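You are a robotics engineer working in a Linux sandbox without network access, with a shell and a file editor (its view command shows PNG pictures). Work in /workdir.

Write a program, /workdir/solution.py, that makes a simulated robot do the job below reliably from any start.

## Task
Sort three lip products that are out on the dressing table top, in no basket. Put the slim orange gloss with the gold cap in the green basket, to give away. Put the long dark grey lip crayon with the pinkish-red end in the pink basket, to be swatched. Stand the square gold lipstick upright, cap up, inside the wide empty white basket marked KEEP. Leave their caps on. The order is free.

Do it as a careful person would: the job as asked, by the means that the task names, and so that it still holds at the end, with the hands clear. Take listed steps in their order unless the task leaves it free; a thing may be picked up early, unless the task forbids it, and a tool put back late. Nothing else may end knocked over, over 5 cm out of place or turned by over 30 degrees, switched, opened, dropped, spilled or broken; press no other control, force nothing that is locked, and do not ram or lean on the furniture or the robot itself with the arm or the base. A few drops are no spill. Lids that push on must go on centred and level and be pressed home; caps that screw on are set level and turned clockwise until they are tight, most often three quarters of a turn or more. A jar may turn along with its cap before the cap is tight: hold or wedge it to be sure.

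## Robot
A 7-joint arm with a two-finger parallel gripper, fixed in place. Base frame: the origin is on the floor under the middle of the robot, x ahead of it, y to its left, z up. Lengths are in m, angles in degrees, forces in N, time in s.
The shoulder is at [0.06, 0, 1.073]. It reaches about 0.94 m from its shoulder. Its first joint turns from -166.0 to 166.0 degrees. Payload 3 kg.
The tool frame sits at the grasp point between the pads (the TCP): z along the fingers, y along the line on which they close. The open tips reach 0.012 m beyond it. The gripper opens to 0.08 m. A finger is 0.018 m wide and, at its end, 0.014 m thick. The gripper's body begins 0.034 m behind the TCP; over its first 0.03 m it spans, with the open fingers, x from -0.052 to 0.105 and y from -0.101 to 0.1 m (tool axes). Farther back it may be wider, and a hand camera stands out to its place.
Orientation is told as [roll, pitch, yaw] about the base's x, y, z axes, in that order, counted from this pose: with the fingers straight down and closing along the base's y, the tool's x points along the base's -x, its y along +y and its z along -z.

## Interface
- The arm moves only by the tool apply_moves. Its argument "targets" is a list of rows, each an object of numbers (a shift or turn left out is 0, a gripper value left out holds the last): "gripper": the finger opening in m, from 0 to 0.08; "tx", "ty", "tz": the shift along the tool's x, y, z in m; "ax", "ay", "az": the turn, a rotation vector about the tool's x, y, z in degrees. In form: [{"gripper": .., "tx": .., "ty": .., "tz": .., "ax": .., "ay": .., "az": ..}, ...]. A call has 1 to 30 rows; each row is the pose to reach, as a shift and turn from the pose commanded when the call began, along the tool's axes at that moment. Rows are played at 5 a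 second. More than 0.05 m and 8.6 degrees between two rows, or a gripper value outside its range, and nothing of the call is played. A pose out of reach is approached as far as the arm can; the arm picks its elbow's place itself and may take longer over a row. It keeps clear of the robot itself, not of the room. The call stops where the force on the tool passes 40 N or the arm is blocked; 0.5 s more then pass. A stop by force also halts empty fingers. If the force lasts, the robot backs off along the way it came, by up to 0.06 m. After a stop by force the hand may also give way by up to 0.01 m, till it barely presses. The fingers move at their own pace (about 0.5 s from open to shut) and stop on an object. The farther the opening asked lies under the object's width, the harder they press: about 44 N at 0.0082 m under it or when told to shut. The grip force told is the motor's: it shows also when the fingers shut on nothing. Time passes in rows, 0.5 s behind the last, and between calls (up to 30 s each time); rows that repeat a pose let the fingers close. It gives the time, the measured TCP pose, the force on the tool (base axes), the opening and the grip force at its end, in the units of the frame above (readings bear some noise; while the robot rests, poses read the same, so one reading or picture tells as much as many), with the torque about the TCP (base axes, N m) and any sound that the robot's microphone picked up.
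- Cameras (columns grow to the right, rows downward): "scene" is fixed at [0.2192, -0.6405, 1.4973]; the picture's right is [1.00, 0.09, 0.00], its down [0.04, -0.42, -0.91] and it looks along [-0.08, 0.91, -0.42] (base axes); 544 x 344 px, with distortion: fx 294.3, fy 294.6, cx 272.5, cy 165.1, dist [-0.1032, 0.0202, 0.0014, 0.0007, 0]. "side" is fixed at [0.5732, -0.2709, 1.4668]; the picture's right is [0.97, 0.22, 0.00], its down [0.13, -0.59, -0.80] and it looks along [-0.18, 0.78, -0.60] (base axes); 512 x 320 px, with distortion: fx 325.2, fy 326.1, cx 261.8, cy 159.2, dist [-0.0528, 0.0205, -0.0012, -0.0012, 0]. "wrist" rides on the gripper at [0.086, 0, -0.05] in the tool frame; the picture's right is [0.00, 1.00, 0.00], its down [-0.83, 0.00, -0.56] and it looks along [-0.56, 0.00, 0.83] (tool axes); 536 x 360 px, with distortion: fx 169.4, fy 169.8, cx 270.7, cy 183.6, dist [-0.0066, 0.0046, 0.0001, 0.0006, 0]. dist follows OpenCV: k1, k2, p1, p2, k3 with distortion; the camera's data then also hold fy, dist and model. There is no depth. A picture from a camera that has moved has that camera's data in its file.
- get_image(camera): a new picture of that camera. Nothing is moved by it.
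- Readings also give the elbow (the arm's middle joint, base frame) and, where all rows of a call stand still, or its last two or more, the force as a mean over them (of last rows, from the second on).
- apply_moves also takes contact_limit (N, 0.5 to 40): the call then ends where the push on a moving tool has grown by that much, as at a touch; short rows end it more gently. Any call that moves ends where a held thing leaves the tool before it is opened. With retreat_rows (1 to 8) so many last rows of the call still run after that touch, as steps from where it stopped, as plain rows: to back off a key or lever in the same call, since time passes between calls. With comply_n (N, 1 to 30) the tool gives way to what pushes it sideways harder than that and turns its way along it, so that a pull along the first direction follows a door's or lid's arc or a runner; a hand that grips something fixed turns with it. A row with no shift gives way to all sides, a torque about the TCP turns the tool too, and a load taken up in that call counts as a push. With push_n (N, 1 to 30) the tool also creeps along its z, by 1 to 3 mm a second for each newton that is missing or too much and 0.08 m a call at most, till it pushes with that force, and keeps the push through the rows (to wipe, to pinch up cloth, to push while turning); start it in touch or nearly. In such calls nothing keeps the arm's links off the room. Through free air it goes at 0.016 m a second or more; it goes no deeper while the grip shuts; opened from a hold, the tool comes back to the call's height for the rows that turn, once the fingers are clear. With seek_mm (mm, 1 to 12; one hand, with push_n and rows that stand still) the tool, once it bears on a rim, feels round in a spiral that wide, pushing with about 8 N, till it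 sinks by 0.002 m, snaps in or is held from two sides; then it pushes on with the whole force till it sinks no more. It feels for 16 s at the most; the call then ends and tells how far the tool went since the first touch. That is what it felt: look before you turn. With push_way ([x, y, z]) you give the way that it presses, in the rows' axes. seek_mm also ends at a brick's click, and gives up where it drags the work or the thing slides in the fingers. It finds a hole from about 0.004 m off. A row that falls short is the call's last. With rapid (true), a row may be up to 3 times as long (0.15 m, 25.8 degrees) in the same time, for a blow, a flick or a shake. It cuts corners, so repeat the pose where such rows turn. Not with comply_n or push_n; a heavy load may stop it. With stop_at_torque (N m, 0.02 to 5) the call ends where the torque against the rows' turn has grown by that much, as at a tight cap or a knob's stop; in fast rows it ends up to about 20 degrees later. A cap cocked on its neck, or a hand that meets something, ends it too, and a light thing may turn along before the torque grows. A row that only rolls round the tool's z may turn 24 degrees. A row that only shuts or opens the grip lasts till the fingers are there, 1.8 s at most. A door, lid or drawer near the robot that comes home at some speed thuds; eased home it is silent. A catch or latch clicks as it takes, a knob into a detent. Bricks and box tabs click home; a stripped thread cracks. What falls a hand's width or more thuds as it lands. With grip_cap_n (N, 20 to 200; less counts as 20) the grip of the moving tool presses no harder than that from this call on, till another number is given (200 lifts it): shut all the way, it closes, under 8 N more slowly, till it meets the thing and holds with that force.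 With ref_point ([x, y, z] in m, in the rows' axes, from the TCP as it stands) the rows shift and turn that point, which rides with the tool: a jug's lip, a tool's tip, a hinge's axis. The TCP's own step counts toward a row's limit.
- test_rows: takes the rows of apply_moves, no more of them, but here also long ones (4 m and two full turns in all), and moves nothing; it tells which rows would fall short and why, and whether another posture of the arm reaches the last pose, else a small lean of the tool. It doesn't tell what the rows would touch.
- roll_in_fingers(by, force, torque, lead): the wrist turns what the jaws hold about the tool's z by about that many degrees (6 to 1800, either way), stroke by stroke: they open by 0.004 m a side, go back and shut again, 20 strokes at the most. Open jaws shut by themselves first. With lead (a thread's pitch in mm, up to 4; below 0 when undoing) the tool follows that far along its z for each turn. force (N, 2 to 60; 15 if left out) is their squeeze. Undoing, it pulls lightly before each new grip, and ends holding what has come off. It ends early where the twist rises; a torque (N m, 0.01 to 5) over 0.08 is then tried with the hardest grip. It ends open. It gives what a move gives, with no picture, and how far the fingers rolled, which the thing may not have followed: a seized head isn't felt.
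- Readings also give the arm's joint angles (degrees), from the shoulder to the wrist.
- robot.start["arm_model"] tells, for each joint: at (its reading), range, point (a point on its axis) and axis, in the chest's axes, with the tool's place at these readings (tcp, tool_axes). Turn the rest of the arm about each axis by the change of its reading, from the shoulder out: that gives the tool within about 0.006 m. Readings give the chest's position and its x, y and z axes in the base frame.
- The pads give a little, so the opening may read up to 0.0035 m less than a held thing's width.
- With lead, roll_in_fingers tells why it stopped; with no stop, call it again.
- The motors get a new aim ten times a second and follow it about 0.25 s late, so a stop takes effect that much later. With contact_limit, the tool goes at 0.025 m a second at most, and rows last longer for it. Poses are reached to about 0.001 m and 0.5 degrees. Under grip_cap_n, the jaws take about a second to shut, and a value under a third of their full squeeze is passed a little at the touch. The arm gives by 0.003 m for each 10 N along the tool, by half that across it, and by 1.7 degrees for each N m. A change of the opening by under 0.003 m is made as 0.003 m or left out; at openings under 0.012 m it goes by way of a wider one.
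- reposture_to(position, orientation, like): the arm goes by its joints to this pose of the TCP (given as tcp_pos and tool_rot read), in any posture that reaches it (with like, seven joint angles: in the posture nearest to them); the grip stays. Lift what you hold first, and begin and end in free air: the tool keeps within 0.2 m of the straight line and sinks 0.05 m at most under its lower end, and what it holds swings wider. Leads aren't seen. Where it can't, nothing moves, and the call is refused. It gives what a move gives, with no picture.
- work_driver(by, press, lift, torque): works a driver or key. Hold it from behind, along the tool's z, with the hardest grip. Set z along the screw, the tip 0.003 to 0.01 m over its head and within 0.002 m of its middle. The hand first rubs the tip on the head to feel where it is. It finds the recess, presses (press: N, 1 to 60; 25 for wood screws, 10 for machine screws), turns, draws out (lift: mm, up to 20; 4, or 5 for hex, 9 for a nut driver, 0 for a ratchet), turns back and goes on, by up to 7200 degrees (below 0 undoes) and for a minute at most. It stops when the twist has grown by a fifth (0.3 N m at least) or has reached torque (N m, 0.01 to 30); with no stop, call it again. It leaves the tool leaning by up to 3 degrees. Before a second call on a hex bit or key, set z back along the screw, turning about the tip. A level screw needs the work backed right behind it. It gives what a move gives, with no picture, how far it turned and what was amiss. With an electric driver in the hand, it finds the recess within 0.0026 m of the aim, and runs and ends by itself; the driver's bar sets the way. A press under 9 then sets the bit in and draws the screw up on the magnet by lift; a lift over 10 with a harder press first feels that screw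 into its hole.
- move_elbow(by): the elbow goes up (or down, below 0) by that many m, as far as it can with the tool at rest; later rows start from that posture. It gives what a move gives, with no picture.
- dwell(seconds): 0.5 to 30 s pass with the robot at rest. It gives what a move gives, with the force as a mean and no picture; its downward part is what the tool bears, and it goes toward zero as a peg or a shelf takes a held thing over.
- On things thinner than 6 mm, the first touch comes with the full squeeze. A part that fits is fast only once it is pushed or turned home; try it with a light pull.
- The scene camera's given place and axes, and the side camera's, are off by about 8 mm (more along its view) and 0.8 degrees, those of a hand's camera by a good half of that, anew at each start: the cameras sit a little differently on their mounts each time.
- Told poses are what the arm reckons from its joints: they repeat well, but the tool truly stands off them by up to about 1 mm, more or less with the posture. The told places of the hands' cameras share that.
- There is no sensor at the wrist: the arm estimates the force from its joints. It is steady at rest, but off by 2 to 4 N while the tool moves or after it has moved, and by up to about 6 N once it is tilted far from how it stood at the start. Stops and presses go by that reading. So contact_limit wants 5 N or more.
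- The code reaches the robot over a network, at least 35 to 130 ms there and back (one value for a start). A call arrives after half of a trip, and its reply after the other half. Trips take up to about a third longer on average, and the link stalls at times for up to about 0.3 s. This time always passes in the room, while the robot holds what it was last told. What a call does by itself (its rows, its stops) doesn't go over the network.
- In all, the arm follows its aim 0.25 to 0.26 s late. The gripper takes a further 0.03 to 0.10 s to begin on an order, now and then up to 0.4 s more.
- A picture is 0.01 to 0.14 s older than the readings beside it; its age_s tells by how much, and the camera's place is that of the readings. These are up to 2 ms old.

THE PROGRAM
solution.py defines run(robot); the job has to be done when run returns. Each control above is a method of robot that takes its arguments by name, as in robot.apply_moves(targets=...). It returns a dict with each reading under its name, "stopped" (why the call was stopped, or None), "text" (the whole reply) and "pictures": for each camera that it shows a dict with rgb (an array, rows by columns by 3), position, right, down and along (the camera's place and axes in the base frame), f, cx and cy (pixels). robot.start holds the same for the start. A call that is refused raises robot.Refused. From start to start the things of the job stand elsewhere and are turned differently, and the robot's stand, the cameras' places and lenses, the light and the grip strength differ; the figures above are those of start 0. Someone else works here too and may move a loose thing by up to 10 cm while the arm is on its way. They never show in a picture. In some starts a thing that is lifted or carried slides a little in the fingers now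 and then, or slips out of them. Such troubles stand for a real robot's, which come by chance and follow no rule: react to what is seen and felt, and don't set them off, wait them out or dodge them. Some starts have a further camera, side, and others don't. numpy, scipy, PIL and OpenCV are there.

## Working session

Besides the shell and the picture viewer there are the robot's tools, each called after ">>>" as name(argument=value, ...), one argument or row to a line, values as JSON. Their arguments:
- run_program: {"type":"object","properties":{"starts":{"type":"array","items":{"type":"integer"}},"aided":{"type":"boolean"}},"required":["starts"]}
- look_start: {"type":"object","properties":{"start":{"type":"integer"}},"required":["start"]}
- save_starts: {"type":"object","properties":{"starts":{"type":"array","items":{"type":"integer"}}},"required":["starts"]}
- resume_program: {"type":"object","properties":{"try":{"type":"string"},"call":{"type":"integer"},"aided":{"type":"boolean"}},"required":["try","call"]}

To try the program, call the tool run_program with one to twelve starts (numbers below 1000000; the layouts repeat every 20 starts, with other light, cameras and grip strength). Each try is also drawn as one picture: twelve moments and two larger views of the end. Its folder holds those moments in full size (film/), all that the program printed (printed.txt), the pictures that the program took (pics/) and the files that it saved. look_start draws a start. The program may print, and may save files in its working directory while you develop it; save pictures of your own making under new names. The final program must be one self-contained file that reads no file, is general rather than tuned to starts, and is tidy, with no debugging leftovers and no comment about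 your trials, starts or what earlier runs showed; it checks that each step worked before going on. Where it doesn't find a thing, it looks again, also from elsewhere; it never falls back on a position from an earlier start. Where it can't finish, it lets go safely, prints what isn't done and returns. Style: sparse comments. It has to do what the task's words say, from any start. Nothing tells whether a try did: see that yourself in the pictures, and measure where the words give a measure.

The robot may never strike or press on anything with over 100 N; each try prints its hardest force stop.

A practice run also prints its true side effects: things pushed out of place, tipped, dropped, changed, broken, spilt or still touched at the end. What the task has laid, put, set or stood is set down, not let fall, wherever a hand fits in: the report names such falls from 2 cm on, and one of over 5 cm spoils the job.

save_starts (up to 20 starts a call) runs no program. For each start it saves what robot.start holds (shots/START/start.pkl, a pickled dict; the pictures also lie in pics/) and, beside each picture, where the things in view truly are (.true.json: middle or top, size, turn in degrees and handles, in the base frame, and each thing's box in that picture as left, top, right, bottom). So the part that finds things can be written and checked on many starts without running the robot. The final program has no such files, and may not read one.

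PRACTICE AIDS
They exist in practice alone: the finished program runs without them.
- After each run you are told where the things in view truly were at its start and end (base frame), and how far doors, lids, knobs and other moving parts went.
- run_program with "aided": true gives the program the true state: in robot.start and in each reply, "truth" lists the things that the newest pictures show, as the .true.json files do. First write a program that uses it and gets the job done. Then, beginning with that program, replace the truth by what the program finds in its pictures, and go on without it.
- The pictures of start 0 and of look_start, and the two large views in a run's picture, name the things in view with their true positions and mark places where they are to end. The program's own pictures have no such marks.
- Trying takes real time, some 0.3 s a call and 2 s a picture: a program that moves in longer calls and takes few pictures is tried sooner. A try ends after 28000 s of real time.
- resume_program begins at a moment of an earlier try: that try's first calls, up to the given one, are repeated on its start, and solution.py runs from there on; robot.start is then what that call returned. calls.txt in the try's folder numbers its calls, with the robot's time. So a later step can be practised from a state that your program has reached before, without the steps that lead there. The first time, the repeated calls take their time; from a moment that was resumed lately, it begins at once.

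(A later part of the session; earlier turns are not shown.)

```bash
cd /workdir && sed -n 330,700p solution.py
```

```text
def vacant(point, views):
    """Whether the pictures show free table top around a point."""
    patch = point + corners((-0.007, 0.007, -0.007, 0.007, 0))
    _, seen, votes = sum(view.integrate(("any", "pale"), patch) for view in views)
    return votes > 0.3 * seen > 0


def seam(item, place, view):
    """How clearly a thin line crosses a square product where its cap would begin."""
    toward = apply(np.linalg.inv(place), view.camera[None, :3, 3])[0]
    face = 1 + np.argmax(np.abs(toward[1:]))
    points = np.full((7, 25, 3), np.sign(toward[face]) * item.radius)
    points[..., 0], points[..., 3 - face] = np.meshgrid(item.split + np.linspace(-0.006, 0.006, 25), np.linspace(-0.005, 0.005, 7))
    profile = sample(view.colour[0], view.project(apply(place, points))).mean(0)
    return np.abs(profile[4:-4] - (profile[:-8] + profile[8:]) / 2).max()


def search(item, views, stances, near, within, loose=False):
    """The product's best match and pose, from stances that may shift and turn, and if `loose` also rise and tilt."""
    def placed(stance, t):
        x, y, yaw, rise, tilt = (*t, 0, 0)[:5]
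        return pose([x, y, rise], turn("z", yaw)) @ stance @ pose([0, 0, 0], turn("y", tilt))

    patch = np.array([[0 if item.upright else (item.split - item.length / 2) / 2, 0, 0]])
    seeds = []
    for view in views:
        count, _, stats, centres = cv2.connectedComponentsWithStats((view.shade(item.colours[0]) > 0).astype("u1"))
        for blob, stance in product(np.argsort(-stats[1:count, 4])[:12] + 1, stances):
            anchor = apply(stance, patch)[0]
            point = view.point_at(centres[blob], anchor[2])
            if stats[blob, 4] >= 8 and np.hypot(*(point - near)[:2]) < within:
                tries = [(*(point - turn("z", yaw) @ anchor)[:2], yaw) for yaw in range(0, 90 if stands(stance) else 360, 12)]
                tries.sort(key=lambda t: -likeness(item, placed(stance, t), [view]))
                match, start = max((likeness(item, placed(stance, t), views), t) for t in tries[:6])
                seeds.append((match + openness(item, placed(stance, start), [view]), stance, start))
    results = [(0, None)]
    for _, stance, start in sorted(seeds, key=lambda seed: -seed[0])[:4]:
        steps = (0.003, 0.003, 25 if stands(stance) else 5) + (0.003, 8) * loose
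        place = placed(stance, fit_product(item, partial(placed, stance), start + (0, 0) * loose, steps, views))
        match, room = likeness(item, place, views), openness(item, place, views)
        if min(match, room) > 0.1 and match + room > 0.8:
            results.append((match + 0.3 * room, place))
    score, place = max(results, key=lambda result: result[0])
    if score and item.upright and not stands(place):
        ways = place, place @ pose([0, 0, 0], turn("z", 180))
        place = max(ways, key=lambda way: sum(seam(item, way, view) for view in views))
    return score, place


def find_product(item, views, level, near=SHOULDER, within=1.0):
    """The product's pose, or None; where it fits poorly on the table, it may lean on a rim or lie across one."""
    score, place = search(item, views, [resting(item, level, tilt) for tilt in (0, 90)[:1 + item.upright]], near, within)
    if score < 0.7:
        stances = [resting(item, level, 40), resting(item, level, -40), resting(item, level + RIM_HEIGHT, 0)]
        other_score, other = search(item, views, stances, near, within, loose=True)
        if other_score > score + 0.15 and any(inside(*basket, other[:3, 3], -0.05) for basket in views[0].baskets.items()):
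            return other
    return place


def squared(held):
    """A product's pose in the tool frame once the pads have centred it and turned it square to them."""
    return pose(held[:3, 3] * [1, 0, 1], turn("y", np.degrees(np.arctan2(-held[2, 0], held[0, 0]))))


def fit_held(item, held, view):
    """The held product's pose in the tool frame, changed only if the picture shows that it has slid or swung."""
    def placed(t):
        return shifted(view.tool @ pose([t[2], 0, 0.007], turn("y", t[1])) @ shifted(held, [0, 0, -0.007]), -t[0] * UP)

    def votes(t):
        return evidence(item, placed(t), [view])[2, 0]

    if item.clear:  # At a grazing angle, glass washes out the colour behind it.
        item = replace(item, colours=("warm", item.colours[1]))
    start = max(product(np.arange(0, 0.036 if item.upright else 0.009, 0.004), range(-90, 91, 10), [0]), key=votes)
    best = fit_product(item, placed, start, (0.003, 5, 0.002), [view], np.array([0.05, 200, 0.02]))
    moved = (best[0] > 0.008 or abs(best[1]) > 12) and votes(best) > 1.08 * votes(np.zeros(3))
    return np.linalg.inv(view.tool) @ placed(best) if moved and likeness(item, placed(best), [view]) > 0.5 else held


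def rim_likeness(colour, basket, views):
    """Per rim point and view: how well it shows a bright tube with a darker inside, and if it is seen."""
    points, normals = rim_points(colour, 0.006, 0.012)
    points, normals = apply(basket, points), normals @ basket[:3, :3].T
    scores, seen = [], []
    for view in views:
        sight = points - view.camera[:3, 3]
        across = np.cross(np.cross(UP, normals), sight)
        across /= np.linalg.norm(across, axis=1, keepdims=True) * np.sign((across * normals).sum(1, keepdims=True) + 1e-9)
        blur = np.maximum(0.0015, 0.9 * np.linalg.norm(sight, axis=1) / view.focal[0])[:, None]
        offsets = (-RIM_RADIUS - blur, np.minimum(blur - RIM_RADIUS, 0), np.maximum(RIM_RADIUS - blur, 0), RIM_RADIUS + blur)
        pixels = view.project(np.array([points + offset * across for offset in offsets]))
        light, r, b = (sample(channel, pixels) for channel in view.colour)
        tint = {"green": -(r + b) / 2, "pink": r / 2, "white": 0 * r}[colour]
        inner = np.tanh((light[1] - light[0]) / 0.15)
        outer = np.tanh((np.abs(light[2] - light[3]) + 4 * (tint[2] - tint[3])) / 0.25)
        seen.append(sample(view.seen, pixels).min(0))
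        scores.append((inner + outer) / 2 * seen[-1])
    return np.array(scores), np.array(seen)


def fit_basket(colour, basket, views, step, free_height=False):
    """Refines a basket's pose; returns it with its likeness."""
    def moved(t):
        return basket @ pose([t[0], t[1], t[3] if free_height else 0], turn("z", t[2]))

    def score(t):
        scores, seen = rim_likeness(colour, moved(t), views)
        return scores.sum() / max(seen.sum(), 30) - 20 * t[0] ** 2

    steps = np.array([step, step, 500 * step, step][:3 + free_height])
    match, best = climb(score, 0 * steps, steps)
    match, best = climb(score, best, steps / 3)
    return moved(best), match


def tinted(colour, basket, views):
    """How much of a basket's floor and rim has that basket's colour: -1 to 1."""
    points = rim_points(colour, 0.02)[0]
    points = apply(basket, np.vstack([points, points * [0.85, 0.5, 0.05]]))
    shade = "bare" if colour == "white" else colour
    pixels = [view.project(points) for view in views]
    return (sum(sample(view.shade(shade), at).sum() for view, at in zip(views, pixels))
            / max(sum(sample(view.seen, at).sum() for view, at in zip(views, pixels)), 10))


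def find_basket(colour, views, level, near=None, free_height=False):
    """The basket's pose, from its rim's outline in a top-down projection of the pictures, or None."""
    cell = 0.003
    middle, reach = (np.array([0.35, 0.5]), 0.75) if near is None else (near[:2], 0.3)
    ticks = np.arange(-round(reach / cell), round(reach / cell) + 1) * cell
    plane = np.dstack([*(np.meshgrid(ticks, ticks) + middle[:, None, None]), np.full((len(ticks),) * 2, level + RIM_HEIGHT)])
    layers, weight = 0, 0
    for view in views:
        pixels = view.project(plane).astype("f4")
        light, seen, tint = (cv2.remap(image, pixels, None, cv2.INTER_LINEAR)
                             for image in (view.colour[0], view.seen, view.shade("bare" if colour == "white" else colour)))
        seen = cv2.erode(seen, np.ones((5, 5)))
        light = cv2.GaussianBlur(light, (0, 0), 0.7)
        ridges = []
        for angle in np.radians(np.arange(0, 180, 15)):
            ahead, behind = (ndimage.shift(light, sign * np.array([np.cos(angle), -np.sin(angle)]), order=1) for sign in (2, -2))
            ridges.append(np.tanh((light - np.minimum(ahead, behind)) / 0.12) * (light > np.maximum(ahead, behind) - 0.1))
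        ridges = np.array(ridges) - np.roll(ridges, 6, 0) * 0.7
        layers, weight = layers + np.array([*ridges, tint]) * seen, weight + seen
    layers = [cv2.GaussianBlur(layer, (0, 0), 0.8) for layer in (layers / np.maximum(weight, 1)).astype("f4")]
    long, wide = (round(half / cell) for half in RIM_HALF_SIZE[colour])
    seeds, size = [], len(ticks)
    for yaw in range(0, 180, 3):
        warp = cv2.getRotationMatrix2D((size // 2, size // 2), yaw, 1)
        sides, ends, tint = (cv2.warpAffine(layers[k], warp, (size, size)) for k in (round(yaw / 15) % 12, round(yaw / 15 + 6) % 12, 12))
        sides, ends = cv2.blur(sides, (2 * long - 5, 1)), cv2.blur(ends, (1, 2 * wide - 5))
        score = (np.roll(sides, wide, 0) + np.roll(sides, -wide, 0) + np.roll(ends, long, 1) + np.roll(ends, -long, 1)) / 4
        score += np.minimum(cv2.blur(tint, (2 * long + 1, 2 * wide + 1)), 0.1 if colour == "white" else 1)
        row, column = np.unravel_index(score.argmax(), score.shape)
        offset = turn("z", yaw)[:2, :2] @ ticks[[column, row]]
        seeds.append((score.max(), pose([*(middle + offset), level], turn("z", yaw))))
    seeds.sort(key=lambda seed: -seed[0])
    basket, match = max((fit_basket(colour, seed, views, 0.003, free_height) for _, seed in seeds[:3]), key=lambda fit: fit[1])
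    tint = tinted(colour, basket, views)
    return basket if match > 0.25 and tint > 0 else None


# ---------------------------------------------------------------- planning

def hand(yaw, pitch=0.0, roll=0.0):
    """Tool axes: fingers down, pitched about their closing line, rolled about the level line across it."""
    return turn("z", yaw) @ turn("x", roll) @ TOOL_DOWN @ turn("y", pitch)


def way_down(tools):
    """The steepest way down that keeps the plane between the fingers in its place."""
    way = tools[..., :3, 1] * tools[..., 2:3, 1] - UP
    return way / np.linalg.norm(way, axis=-1, keepdims=True)


def lowest(tools, points):
    return apply(tools, points)[..., 2].min(-1)


def twist(tools):
    """The hand's turn about the vertical, counted from the direction in which the arm points."""
    return (heading(tools[..., :3, 1]) - heading(tools[..., :3, 3] - SHOULDER) + 45) % 360 - 135


def strain(tools, spare=0.0):
    """A cost that grows toward the limits of the arm's reach and of its wrist, and is infinite past them."""
    fingers = tools[..., :3, 2]
    out = tools[..., :3, 3] - 0.207 * fingers - SHOULDER
    stretch = np.hypot((out * fingers).sum(-1), np.linalg.norm(np.cross(out, fingers), axis=-1) - 0.088)
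    turned = np.abs(twist(tools) - 45)
    cost = (np.maximum(stretch - 0.675, 0) / 0.025) ** 2 + (turned / 130) ** 2 + 3 * np.abs(1 + fingers[..., 2]) ** 0.75
    return np.where((stretch < WRIST_REACH - spare) & (turned < 150 - 1000 * spare), cost, np.inf)


def change(tools, now):
    """A small cost that keeps a plan from being swapped for one that is barely better."""
    likeness = (tools[..., :3, :3] * now[:3, :3]).sum((-1, -2))
    return 0.3 * (likeness < 2.98) + np.minimum(np.linalg.norm(tools[..., :2, 3] - now[:2, 3], axis=-1) / 0.1, 0.3)


def route(start, goal):
    """Evenly spaced poses up to the goal, turning the way that the wrist allows."""
    swing = heading(goal[:3, 3] - SHOULDER) - heading(start[:3, 3] - SHOULDER) + twist(goal) - twist(start)
    lean = Rotation.from_matrix(start[:3, :3].T @ turn("z", -swing) @ goal[:3, :3]).as_rotvec()
    count = 1 + int(max(gap(start, goal)[0] / 0.03, (abs(swing) + np.degrees(np.linalg.norm(lean))) / 7))
    shares = np.arange(1, count + 1)[:, None] / count
    axes = turn("z", swing * shares[:, 0]) @ start[:3, :3] @ Rotation.from_rotvec(shares * lean).as_matrix()
    return pose(start[:3, 3] + shares * (goal[:3, 3] - start[:3, 3]), axes)


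def free_travel(tools, opening, obstacles, margin):
    """How far past each pose the hand gets on its way down before it nears a sphere (x, y, z, radius)."""
    extent = 0.14 + 0.6 * np.maximum(np.hypot(*tools[:, :2, 2].T) - 0.5, 0)
    nearby = (np.linalg.norm(obstacles[:, None, :2] - tools[:, :2, 3], axis=-1) < extent).any(1)
    local = apply(np.linalg.inv(tools), obstacles[nearby, :3]).astype("f4")
    way = np.einsum("nji,nj->ni", tools[:, :3, :3], way_down(tools))
    travel = np.full(len(tools), np.inf)
    for part in hand_parts(opening):
        enter, leave = np.full(local.shape[:2], -np.inf), np.full(local.shape[:2], np.inf)
        for plane in np.unique(ConvexHull(part).equations.round(6), axis=0):
            rate = (way @ plane[:3])[:, None] + 1e-9
            times = (local @ plane[:3] + plane[3] - obstacles[nearby, 3] - margin) / rate
            np.maximum(enter, times, out=enter, where=rate > 0)
            np.minimum(leave, times, out=leave, where=rate < 0)
        travel = np.minimum(travel, enter.min(1, where=enter < leave, initial=np.inf))
    return travel


@dataclass
class Move:
    """A pose at which the fingers take or release a product, and their opening on the way."""
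    cost: float
    tool: np.ndarray
    opening: float


def grasps(item, place, level, obstacles, now):
    """The best grasp for each way that the product can sit in the hand, cheapest first."""
    if stands(place):
        offsets, yaws = [item.length / 2 - 0.025], heading(place[:3, 2]) + np.arange(0, 360, 90)
    else:
        offsets, yaws = np.linspace(-1, 1, 5) * (item.length / 2 - 0.014), heading(place[:3, 0]) + np.array([0, 180])
    pitches = (-50, -45, -38, -28, -18, -9, 0, 9, 18, 28, 38, 45, 50)
    rolls = (0,) if item.upright else (-11, -8, -4, 0, 4, 8, 11)
    offset, yaw, pitch, roll = np.array(list(product(offsets, yaws, pitches, rolls))).T
    anchors = pose(place[:3, 3] + offset[:, None] * place[:3, 0], hand(yaw, pitch, roll))
    ways = way_down(anchors)
    obstacles = np.vstack([obstacles, spheres(item, place, 0.001)])
    best = {}
    for play, margin, extra in ((0.022, 0.008, 0), (0.022, 0.002, 1.5), (0.009, 0.002, 3)):
        opening = 2 * item.radius + play + 0.01 * item.upright
        parts = hand_parts(opening)
        to_table = (lowest(anchors, np.vstack(parts[:2])) - level) / -ways[:, 2]
        depth = np.minimum(np.minimum(to_table, 0), free_travel(anchors, opening, obstacles, margin))
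        tools = shifted(anchors, np.maximum(depth, -1)[:, None] * ways)
        bite = depth + TIP * np.cos(np.radians(pitch)) + 0.0045 * np.abs(np.sin(np.radians(pitch)))
        costs = extra + strain(tools) + change(tools, now) + np.abs(roll) / 8 + (np.maximum(0.0075 - bite, 0) / 0.0016) ** 2
        costs += 0 if stands(place) else (offset / 0.011) ** 2
        fit = (bite > (-0.003 if item.upright else 0.0015)) & (lowest(tools, np.vstack(parts[2:])) > level + 0.006) & np.isfinite(costs)
        for k in np.flatnonzero(fit):
            key = offset[k], yaw[k], pitch[k]
            if key not in best or costs[k] < best[key].cost:
                best[key] = Move(costs[k], tools[k], opening)
    return sorted(best.values(), key=lambda move: move.cost)


def upright_pitch(held):
    return np.degrees(np.arctan2(held[0, 0], -held[2, 0]))


def fall_cost(fall):
    return np.where(fall < MAX_FALL, fall / 0.002 + np.maximum(fall - GENTLE_FALL, 0) / 0.0004, np.inf)


def release(item, held, basket, obstacles, now, limit=np.inf, spare=0.0):
    """The gentlest way to set a product, posed as `held` in the tool frame, on its basket's floor; or None."""
    floor = np.array(RIM_HALF_SIZE[item.basket]) - TAPER
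    if item.upright:
        pitch, rest, opening = upright_pitch(held), item.length / 2, 0.05
        grid = product(np.linspace(-0.08, 0.08, 7), np.linspace(-0.04, 0.04, 5), range(0, 360, 15), [0], [0])
    else:
        pitch, rest, opening = upright_pitch(held) % 180 - 90, item.radius, 0.018
        spots = np.linspace(-1, 1, 7) * (floor[0] - item.length / 2 - 0.014)
        grid = product(spots, [0], (0, 180), (-42, -30, *range(-21, 22, 3), 30, 42), (-13, -11, -9, -7, -4, 0, 4, 7, 9, 11, 13))
    x, y, yaw, slope, roll = np.array(list(grid)).T
    tools = pose([0, 0, 0], hand(yaw, pitch + slope, roll))
    middle, ways = (tools @ held)[:, :3, 3], way_down(tools)
    z = FLOOR - lowest(tools @ held, outline(item))
    y = y - item.upright * middle[:, 1] + (z - RIM_HEIGHT) * ways[:, 1] / ways[:, 2]
    tools = shifted(tools, np.c_[x - middle[:, 0], y, z])
    within = (np.abs(apply(tools @ held, outline(item))[..., :2]) < floor - 0.008).all((1, 2))
    within &= lowest(tools, np.vstack(hand_parts(opening)[2:])) > FLOOR + 0.005 + spare
    fall = z + middle[:, 2] - FLOOR - rest
    costs = strain(basket @ tools, spare) + change(basket @ tools, now) + np.abs(roll) / 5 + (x / 0.1) ** 2 + item.upright * (y / 0.07) ** 2
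    usable = np.flatnonzero(within & (costs + fall_cost(fall) < limit))
    if not len(usable):
        return None
    tools = basket @ tools[usable]
    lift = np.maximum(-free_travel(tools, opening, obstacles, 0.005 + spare if item.upright else 0.0015), 0)
    costs = np.where(item.upright & (lift > 0.001), np.inf, costs[usable] + fall_cost(fall[usable] + lift) + lift / 0.006)
    k = costs.argmin()
    return Move(costs[k], shifted(tools[k], -lift[k] * way_down(tools[k])), opening) if costs[k] < limit else None


def plan(item, place, basket, level, obstacles, now):
    """The grasp that, together with the release that it allows, costs least; or None."""
    best, limit = None, np.inf
    for grasp in grasps(item, place, level, obstacles, now):
        if grasp.cost >= limit:
            break
        move = release(item, np.linalg.inv(grasp.tool) @ place, basket, obstacles, now, limit - grasp.cost, 0.004)
        if move is not None:
            best, limit = grasp, grasp.cost + move.cost
    return best


def push(item, place, level, obstacles, passable):
    """First and last pose of the shut hand that slides a lying product lengthwise to where it can be grasped; or None."""
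    along = turn("z", heading(place[:3, 0]))
    side, yaw, pitch = np.array(list(product(np.linspace(-0.012, 0.012, 9), (-90, 90), range(-39, 40, 13)))).T
    axes, parts = along @ hand(yaw, pitch), hand_parts(0)
    tools = pose(place[:3, 3] + side[:, None] * along[:, 1] - TIP * axes[:, :, 2], axes)
    tools = shifted(tools, (level + 0.002 - lowest(tools, np.vstack(parts[:2])))[:, None] * UP)
    best, limit = None, np.inf
    for way in (along[:, 0], -along[:, 0]):
        starts = shifted(tools, -(item.length / 2 + 0.028) * way)
        costs = np.where(lowest(starts, np.vstack(parts[2:])) > level + 0.006, strain(starts) + (side / 0.005) ** 2, np.inf)
        for stroke in np.arange(0, 0.17, 0.015):
            ends, goal = shifted(starts, stroke * way), shifted(place, (stroke - 0.01) * way)
            costs[(free_travel(ends, 0, obstacles, 0.001) < 0) | np.isinf(strain(ends))] = np.inf
            if stroke < 0.025:
                continue
            if not passable(goal[:3, 3] + item.length / 2 * way):
                break
            k = costs.argmin()
            cost = costs[k] + stroke / 0.015 + min((move.cost for move in grasps(item, goal, level, obstacles, ends[k])), default=np.inf)
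            if cost < limit:
                best, limit = (starts[k], ends[k]), cost
    return best


def set_down(item, held, spot, yaw, standing):
    """The tool pose that puts a held product on a spot of the table, standing or else as low as it can lie."""
    tools = pose([0, 0, 0], hand(yaw, [upright_pitch(held)] if standing else np.arange(-45, 46)))
    heights = -np.minimum(lowest(tools @ held, outline(item)), lowest(tools, np.vstack(hand_parts(0)[2:])) - 0.008)
    middles = (tools @ held)[:, :3, 3]
    k = np.argmin(heights + middles[:, 2])
    return shifted(tools[k], spot + [-middles[k, 0], -middles[k, 1], heights[k]])


def spheres(item, place, margin):
    along = np.linspace(-1, 1, 10)[:, None] * (item.length / 2 - item.radius)
    return np.c_[place[:3, 3] + along * place[:3, 0], np.full(10, item.radius + margin)]


# ---------------------------------------------------------------- acting

# Viewpoints as (bearing, distance from the shoulder, height over the table, twist, pitch).
SWEEPS = (((88, 0.66, 0.27, 0, 10), (72, 0.64, 0.24, -45, 5), (60, 0.62, 0.29, 45, 25),
           (46, 0.66, 0.27, -15, -10), (33, 0.62, 0.24, 50, 10), (18, 0.66, 0.27, 0, 15)),
          ((100, 0.6, 0.27, 20, 0), (80, 0.55, 0.24, 30, 15), (58, 0.68, 0.27, -20, -10),
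           (42, 0.55, 0.24, -35, 15), (25, 0.6, 0.27, 25, -5), (5, 0.6, 0.27, -20, 10)))


class Setback(Exception):
    """A step did not work; the message says how."""
```

```bash
cd /workdir && sed -n 700,1045p solution.py; grep -n TRACE dev/p*.py
```

```text
class Arm:
    """The robot's motion calls, with poses in the base frame."""

    def __init__(self, robot):
        self.robot = robot
        self.note(robot.start)

    def note(self, reply):
        axes = Rotation.from_euler("xyz", reply["tool_rot"], degrees=True).as_matrix()
        self.tool, self.width = pose(reply["tcp_pos"], axes @ TOOL_DOWN), reply["gripper_width"]
        return reply["stopped"]

    def follow(self, poses, **options):
        """Returns why the motion was stopped, or None."""
        for first in range(0, len(poses), 24):
            local = np.linalg.inv(self.tool) @ poses[first:first + 24]
            values = np.c_[local[:, :3, 3], Rotation.from_matrix(local[:, :3, :3]).as_rotvec(degrees=True)]
            rows = [dict(zip(("tx", "ty", "tz", "ax", "ay", "az"), row)) for row in values.tolist()]
            try:
                stopped = self.note(self.robot.apply_moves(targets=rows, **options))
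            except self.robot.Refused:
                stopped = "a move was refused"
            if stopped:
                return stopped
        return None

    def go(self, goal, **options):
        stopped = self.follow(route(self.tool, goal), **options)
        distance, angle = gap(self.tool, goal)
        if stopped or distance > 0.012 or angle > 4:
            raise Setback(stopped or "the arm did not reach its pose")

    def lower(self, goal, beyond):
        """Feels its way down to the goal and up to `beyond` it; returns how far past it that ended.

        The force reading is rough, so a touch counts only when it comes twice at the same depth.
        """
        way = way_down(goal)
        depths = np.r_[np.arange(-0.016, -0.005, 0.002), np.arange(beyond, -0.005, -0.0008)[::-1]]
        touch, width = -np.inf, self.width
        for _ in range(8):
            depth = (self.tool[:3, 3] - goal[:3, 3]) @ way
            if depth < -0.022:
                stopped = self.follow(route(self.tool, shifted(goal, -0.018 * way)), contact_limit=8)
            else:
                stopped = self.follow(shifted(goal, depths[depths > depth][:, None] * way), contact_limit=5)
            before, depth = depth, (self.tool[:3, 3] - goal[:3, 3]) @ way
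            if (depth < touch + 0.0015 if stopped else before >= -0.022) or self.width < width - 0.005:
                break
            touch = depth if stopped else touch
        return depth

    def grip(self, opening):
        self.note(self.robot.apply_moves(targets=[{"gripper": float(opening)}], grip_cap_n=GRIP_FORCE))

    def picture(self):
        self.note(self.robot.dwell(seconds=0.5))
        return View(self.robot.get_image(camera="wrist")["pictures"]["wrist"], self.tool, self.width)


class Sorter:
    def __init__(self, robot):
        self.arm = Arm(robot)
        self.level, self.calibration = USUAL_TABLE_HEIGHT, None
        self.baskets, self.places, self.homes, self.done = {}, {}, {}, set()
        self.item = self.held = self.origin = None

    def obstacles(self, item):
        rims = np.vstack([apply(basket, rim_points(colour, 0.008)[0]) for colour, basket in self.baskets.items()])
        others = [spheres(other, place, 0.003 + 0.005 * stands(place)) for other, place in self.places.items() if other is not item]
        return np.vstack([np.c_[rims, np.full(len(rims), RIM_RADIUS)], *others])

    def above(self, tools):
        """The poses backed off until the hand passes over the baskets, and so does its load if it slides or swings."""
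        load = apply(self.held, outline(self.item)) if self.item else np.zeros((1, 3))
        lack = np.maximum(TRAVEL_HEIGHT - lowest(tools, np.vstack([load, *hand_parts(self.arm.width)])),
                          RIM_HEIGHT + 0.012 + np.linalg.norm(load, axis=1).max() - tools[..., 2, 3])
        way = way_down(tools)
        return shifted(tools, (np.maximum(self.level + lack, 0) / way[..., 2])[..., None] * way)

    def rise(self):
        goal = self.above(self.arm.tool)
        if gap(goal, self.arm.tool)[0] > 0.006:
            self.arm.go(goal)

    def travel(self, goal):
        """Goes to the pose, or as low over it as is free of the things on the table."""
        self.rise()
        goal = self.above(goal)
        stopped = self.arm.follow(self.above(route(self.arm.tool, goal)))
        if stopped or gap(self.arm.tool, goal)[0] > 0.015:
            raise Setback(stopped or "the arm did not reach its pose")

    def viewpoint(self, bearing, distance, height, twisted, pitch):
        spot = SHOULDER + distance * turn("z", bearing)[:, 0]
        return pose([*spot[:2], self.level + height], hand(bearing + twisted, pitch))

    def look(self):
        view = self.arm.picture().develop(*self.calibration, self.baskets)
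        if self.item:
            self.held = fit_held(self.item, self.held, view)
            view.hide(apply(view.tool @ self.held, outline(self.item)), 3)
        return view

    def inspect(self, place):
        """Two close views of a place, from different sides."""
        out = place[:3, 3] - SHOULDER
        views = []
        for twisted in (-30, 45)[::1 if twist(self.arm.tool) < 8 else -1]:
            self.travel(self.viewpoint(heading(out), min(np.hypot(*out[:2]), 0.74), 0.16, twisted, 0))
            views.append(self.look())
        return views

    def sweep(self, viewpoints):
        self.rise()
        self.arm.grip(0.08)
        views = []
        for viewpoint in viewpoints[::1 if heading(self.arm.tool[:3, 3]) > 45 else -1]:
            self.travel(self.viewpoint(*viewpoint))
            views.append(self.arm.picture())
        self.calibration = self.calibration or calibrate(views)
        return [view.develop(*self.calibration, self.baskets) for view in views]

    def survey(self):
        """Finds the table's height, and the baskets and products that are not yet known."""
        for viewpoints in SWEEPS:
            first = self.calibration is None
            views = self.sweep(viewpoints)
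            for colour in [colour for colour in RIM_HALF_SIZE if colour not in self.baskets]:
                basket = find_basket(colour, views, self.level, free_height=first)
                if basket is not None:
                    self.baskets[colour] = basket
            if first and self.baskets:
                self.set_level(np.mean([basket[2, 3] for basket in self.baskets.values()]))
            for item in [item for item in PRODUCTS if item not in self.places]:
                place = find_product(item, views, self.level)
                if place is not None:
                    self.places[item] = place
                    self.homes.setdefault(item, place[:2, 3].copy())
            if len(self.baskets) == len(RIM_HALF_SIZE) and len(self.places) == len(PRODUCTS):
                return

    def set_level(self, level):
        for place in self.places.values():
            place[2, 3] += level - self.level
        for basket in self.baskets.values():
            basket[2, 3] = level
        self.level = level

    def relocate(self, item):
        """Looks for a product around where it was last, and returns the views; forgets its place if it is gone."""
        near = self.places.pop(item)
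        self.rise()
        self.arm.grip(0.08)
        views = self.inspect(near)
        place = find_product(item, views, self.level, near[:3, 3], 0.22)
        if place is None:
            raise Setback("it is not where it was")
        self.places[item] = place
        return views

    def confirm_basket(self, colour, views):
        """Updates a basket's pose from close views; returns whether it still stood where it was."""
        basket, match = fit_basket(colour, self.baskets[colour], views, 0.002)
        if match > 0.3 and gap(basket, self.baskets[colour])[0] < 0.015:
            self.baskets[colour] = basket
            return True
        basket = find_basket(colour, self.inspect(basket), self.level, basket[:3, 3])
        if basket is None:
            raise Setback(f"the {colour} basket is not where it was")
        self.baskets[colour] = basket
        return False

    def choose_grasp(self, item):
        """A grasp that suits the delivery; for a fallen lipstick that has none, one to shift it with."""
        place, obstacles = self.places[item], self.obstacles(item)
        grasp = plan(item, place, self.baskets[item.basket], self.level, obstacles, self.arm.tool)
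        if grasp is None and item.upright and not stands(place):
            grasp = next(iter(grasps(item, place, self.level, obstacles, self.arm.tool)), None)
        return grasp

    def nudge(self, item):
        """Slides a hemmed-in product over free table top until there is room for the hand."""
        def passable(point):
            return vacant(point, views) and not any(inside(*basket, point, 0.004) for basket in self.baskets.items())

        views = self.relocate(item)
        place = self.places[item]
        stroke = None if stands(place) else push(item, place, self.level, self.obstacles(item), passable)
        if stroke is None:
            raise Setback("there is no room for the hand")
        self.arm.grip(0)
        self.travel(stroke[0])
        if self.arm.lower(stroke[0], 0) < -0.004:
            raise Setback("the hand met something on its way down")
        self.arm.follow(route(*stroke), contact_limit=8)
        self.places[item] = shifted(place, self.arm.tool[:3, 3] - stroke[0][:3, 3])
        self.relocate(item)

    def aim(self, item):
        """Hovers over the product until a picture confirms the planned grasp."""
        looked = False
        for tries in range(7):
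            place, grasp = self.places[item], self.choose_grasp(item)
            if grasp is None:
                self.nudge(item)
                looked = False
                continue
            distance, angle = gap(self.above(grasp.tool), self.arm.tool)
            if abs(self.arm.width - grasp.opening) > 0.003:
                self.arm.grip(grasp.opening)
            if looked and distance < 0.012 + 0.004 * tries and angle < 12 + 3 * tries:
                return grasp
            self.travel(grasp.tool)
            view = self.look()
            seen = search(item, [view], [shifted(place, -place[:3, 3] * [1, 1, 0])], place[:3, 3], 0.1)[1]
            looked = seen is not None and gap(seen, place)[0] < 0.012
            if not looked:
                self.relocate(item)
                continue
            # A square post's turn shows poorly in a single view.
            self.places[item] = pose(seen[:3, 3], (place if stands(place) else seen)[:3, :3])
            for colour, basket in list(self.baskets.items()):
                if looked and colour != "white" and inside(colour, basket, place[:3, 3], -0.1):
                    looked = self.confirm_basket(colour, [view])
        raise Setback("its place stays uncertain")

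    def take(self, item):
        grasp = self.aim(item)
        self.arm.go(self.above(grasp.tool))
        past = self.arm.lower(grasp.tool, 0 if stands(self.places[item]) else 0.006)
        if past < -0.006:
            raise Setback("the hand met something on its way down")
        tips = lowest(self.arm.tool, np.vstack(hand_parts(grasp.opening)[:2]))
        if grasp.cost < 3 and not item.upright and past < 0.005 and abs(tips - self.level) < 0.007:
            self.set_level(tips)
        self.arm.grip(0)
        if not self.holds(item):
            self.arm.grip(grasp.opening)
            raise Setback("the fingers did not close squarely on it")
        self.item, self.origin = item, (self.places.pop(item), heading(self.arm.tool[:3, 1]) - 90)
        self.held = squared(np.linalg.inv(self.arm.tool) @ self.origin[0])

    def holds(self, item):
        return -0.005 < self.arm.width - 2 * item.radius < 0.0015

    def deliver(self, item):
        """Carries the held product over its basket, checks both, and sets it down."""
        looked = False
        for tries in range(7):
            move = release(item, self.held, self.baskets[item.basket], self.obstacles(item), self.arm.tool)
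            if move is None:
                raise Setback("as it is held, it can't be set down in its basket")
            distance, angle = gap(self.above(move.tool), self.arm.tool)
            if looked and distance < 0.012 + 0.004 * tries and angle < 8 + 3 * tries:
                break
            self.travel(move.tool)
            looked = self.confirm_basket(item.basket, [self.look()])
        else:
            raise Setback("its basket's place stays uncertain")
        self.arm.go(self.above(move.tool))
        past = self.arm.lower(move.tool, 0.012 if item.upright else 0)
        if not self.holds(item):
            raise Setback("it slipped out")
        if past < (-0.038 if item.upright else -0.008):
            raise Setback("the hand met something on its way down")
        self.let_go(0.05 if item.upright else self.arm.width + 0.0038)

    def let_go(self, opening):
        self.places[self.item] = self.arm.tool @ self.held
        self.item = None
        self.arm.grip(opening)
        self.rise()

    def put_back(self):
        """Lowers the held product onto the table; a fallen lipstick is laid where the hand can stand it up."""
        item, (place, yaw) = self.item, self.origin
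        tool = set_down(item, self.held, np.append(place[:2, 3], self.level), yaw, stands(place))
        if item.upright and not stands(place):
            obstacles = self.obstacles(item)

            def cost(tool):
                grasp = plan(item, tool @ self.held, self.baskets[item.basket], self.level, obstacles, tool)
                blocked = grasp is None or free_travel(tool[None], 0.04, obstacles, 0.004)[0] < 0
                return strain(tool) + (1000 if blocked else grasp.cost)

            spot = np.append(self.homes[item], self.level)
            tool = min((set_down(item, self.held, spot, yaw, False) for yaw in range(0, 360, 20)), key=cost)
        with suppress(Setback):
            self.travel(tool)
        if self.holds(item):
            self.arm.lower(shifted(self.arm.tool, (tool[2, 3] - self.arm.tool[2, 3]) * UP), 0.008)

    def is_sorted(self, item):
        if item not in self.places or item.basket not in self.baskets:
            return False
        place = self.places[item]
        settled = stands(place) if item.upright else place[2, 3] < self.level + 0.025
        return settled and inside(item.basket, self.baskets[item.basket], place[:3, 3])

    def sort(self, item):
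        if item not in self.places or item.basket not in self.baskets:
            self.survey()
        if item not in self.places or item.basket not in self.baskets:
            raise Setback("it or its basket is nowhere to be seen")
        if not self.is_sorted(item):
            self.take(item)
            self.deliver(item)
        self.confirm_basket(item.basket, self.relocate(item))
        if not self.is_sorted(item):
            raise Setback("it did not end up as it should")
        self.done.add(item)

    def recover(self, item):
        """Leaves the hand empty and clear, and forgets what the setback has put in doubt."""
        self.done.clear()
        if self.item is None:
            self.baskets.clear()
            self.places.pop(item, None)
            self.rise()
            return
        if self.holds(item):
            self.put_back()
        self.let_go(self.arm.width + 0.012)
        self.relocate(item)


def run(robot):
    sorter, setbacks = Sorter(robot), {item: [] for item in PRODUCTS}
    while pending := [item for item in PRODUCTS if item not in sorter.done and len(setbacks[item]) < TRIES]:
        item = min(pending, key=lambda item: (sorter.is_sorted(item), len(setbacks[item]) // 3))
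        try:
            sorter.sort(item)
        except Setback as setback:
            setbacks[item].append(setback)
            print(f"The {item.name}: {setback}.")
            with suppress(Setback):
                sorter.recover(item)
    with suppress(Setback):
        sorter.travel(sorter.viewpoint(45, 0.5, 0.3, 0, 0))
    for item in PRODUCTS:
        if item not in sorter.done:
            print(f"Not done: the {item.name} is not in the {item.basket} basket as asked ({setbacks[item][-1]}).")
dev/p2_see.py:243:        TRACE.append((item.name, round(match, 2), round(room, 2), loose, np.round(place[:3, 3], 3), np.round(place[:3, 0], 2)))
dev/p2_see.py:249:        TRACE.append(("seam", [[round(float(seam(item, way, view)), 3) for view in views] for way in ways]))
dev/p2_see.py:282:    TRACE.append(("held", 0, round(likeness(item, placed(best), [view]), 2), np.round(best, 4), int(votes(np.zeros(3))), int(votes(best))))
dev/p2_see.py:367:    TRACE.append((colour, round(float(seeds[0][0]), 2), round(match, 2), round(tint, 2)))
dev/p4_act.py:180:        TRACE.append(("confirm", colour, round(match, 2), np.round(gap(basket, self.baskets[colour]), 4)))
```

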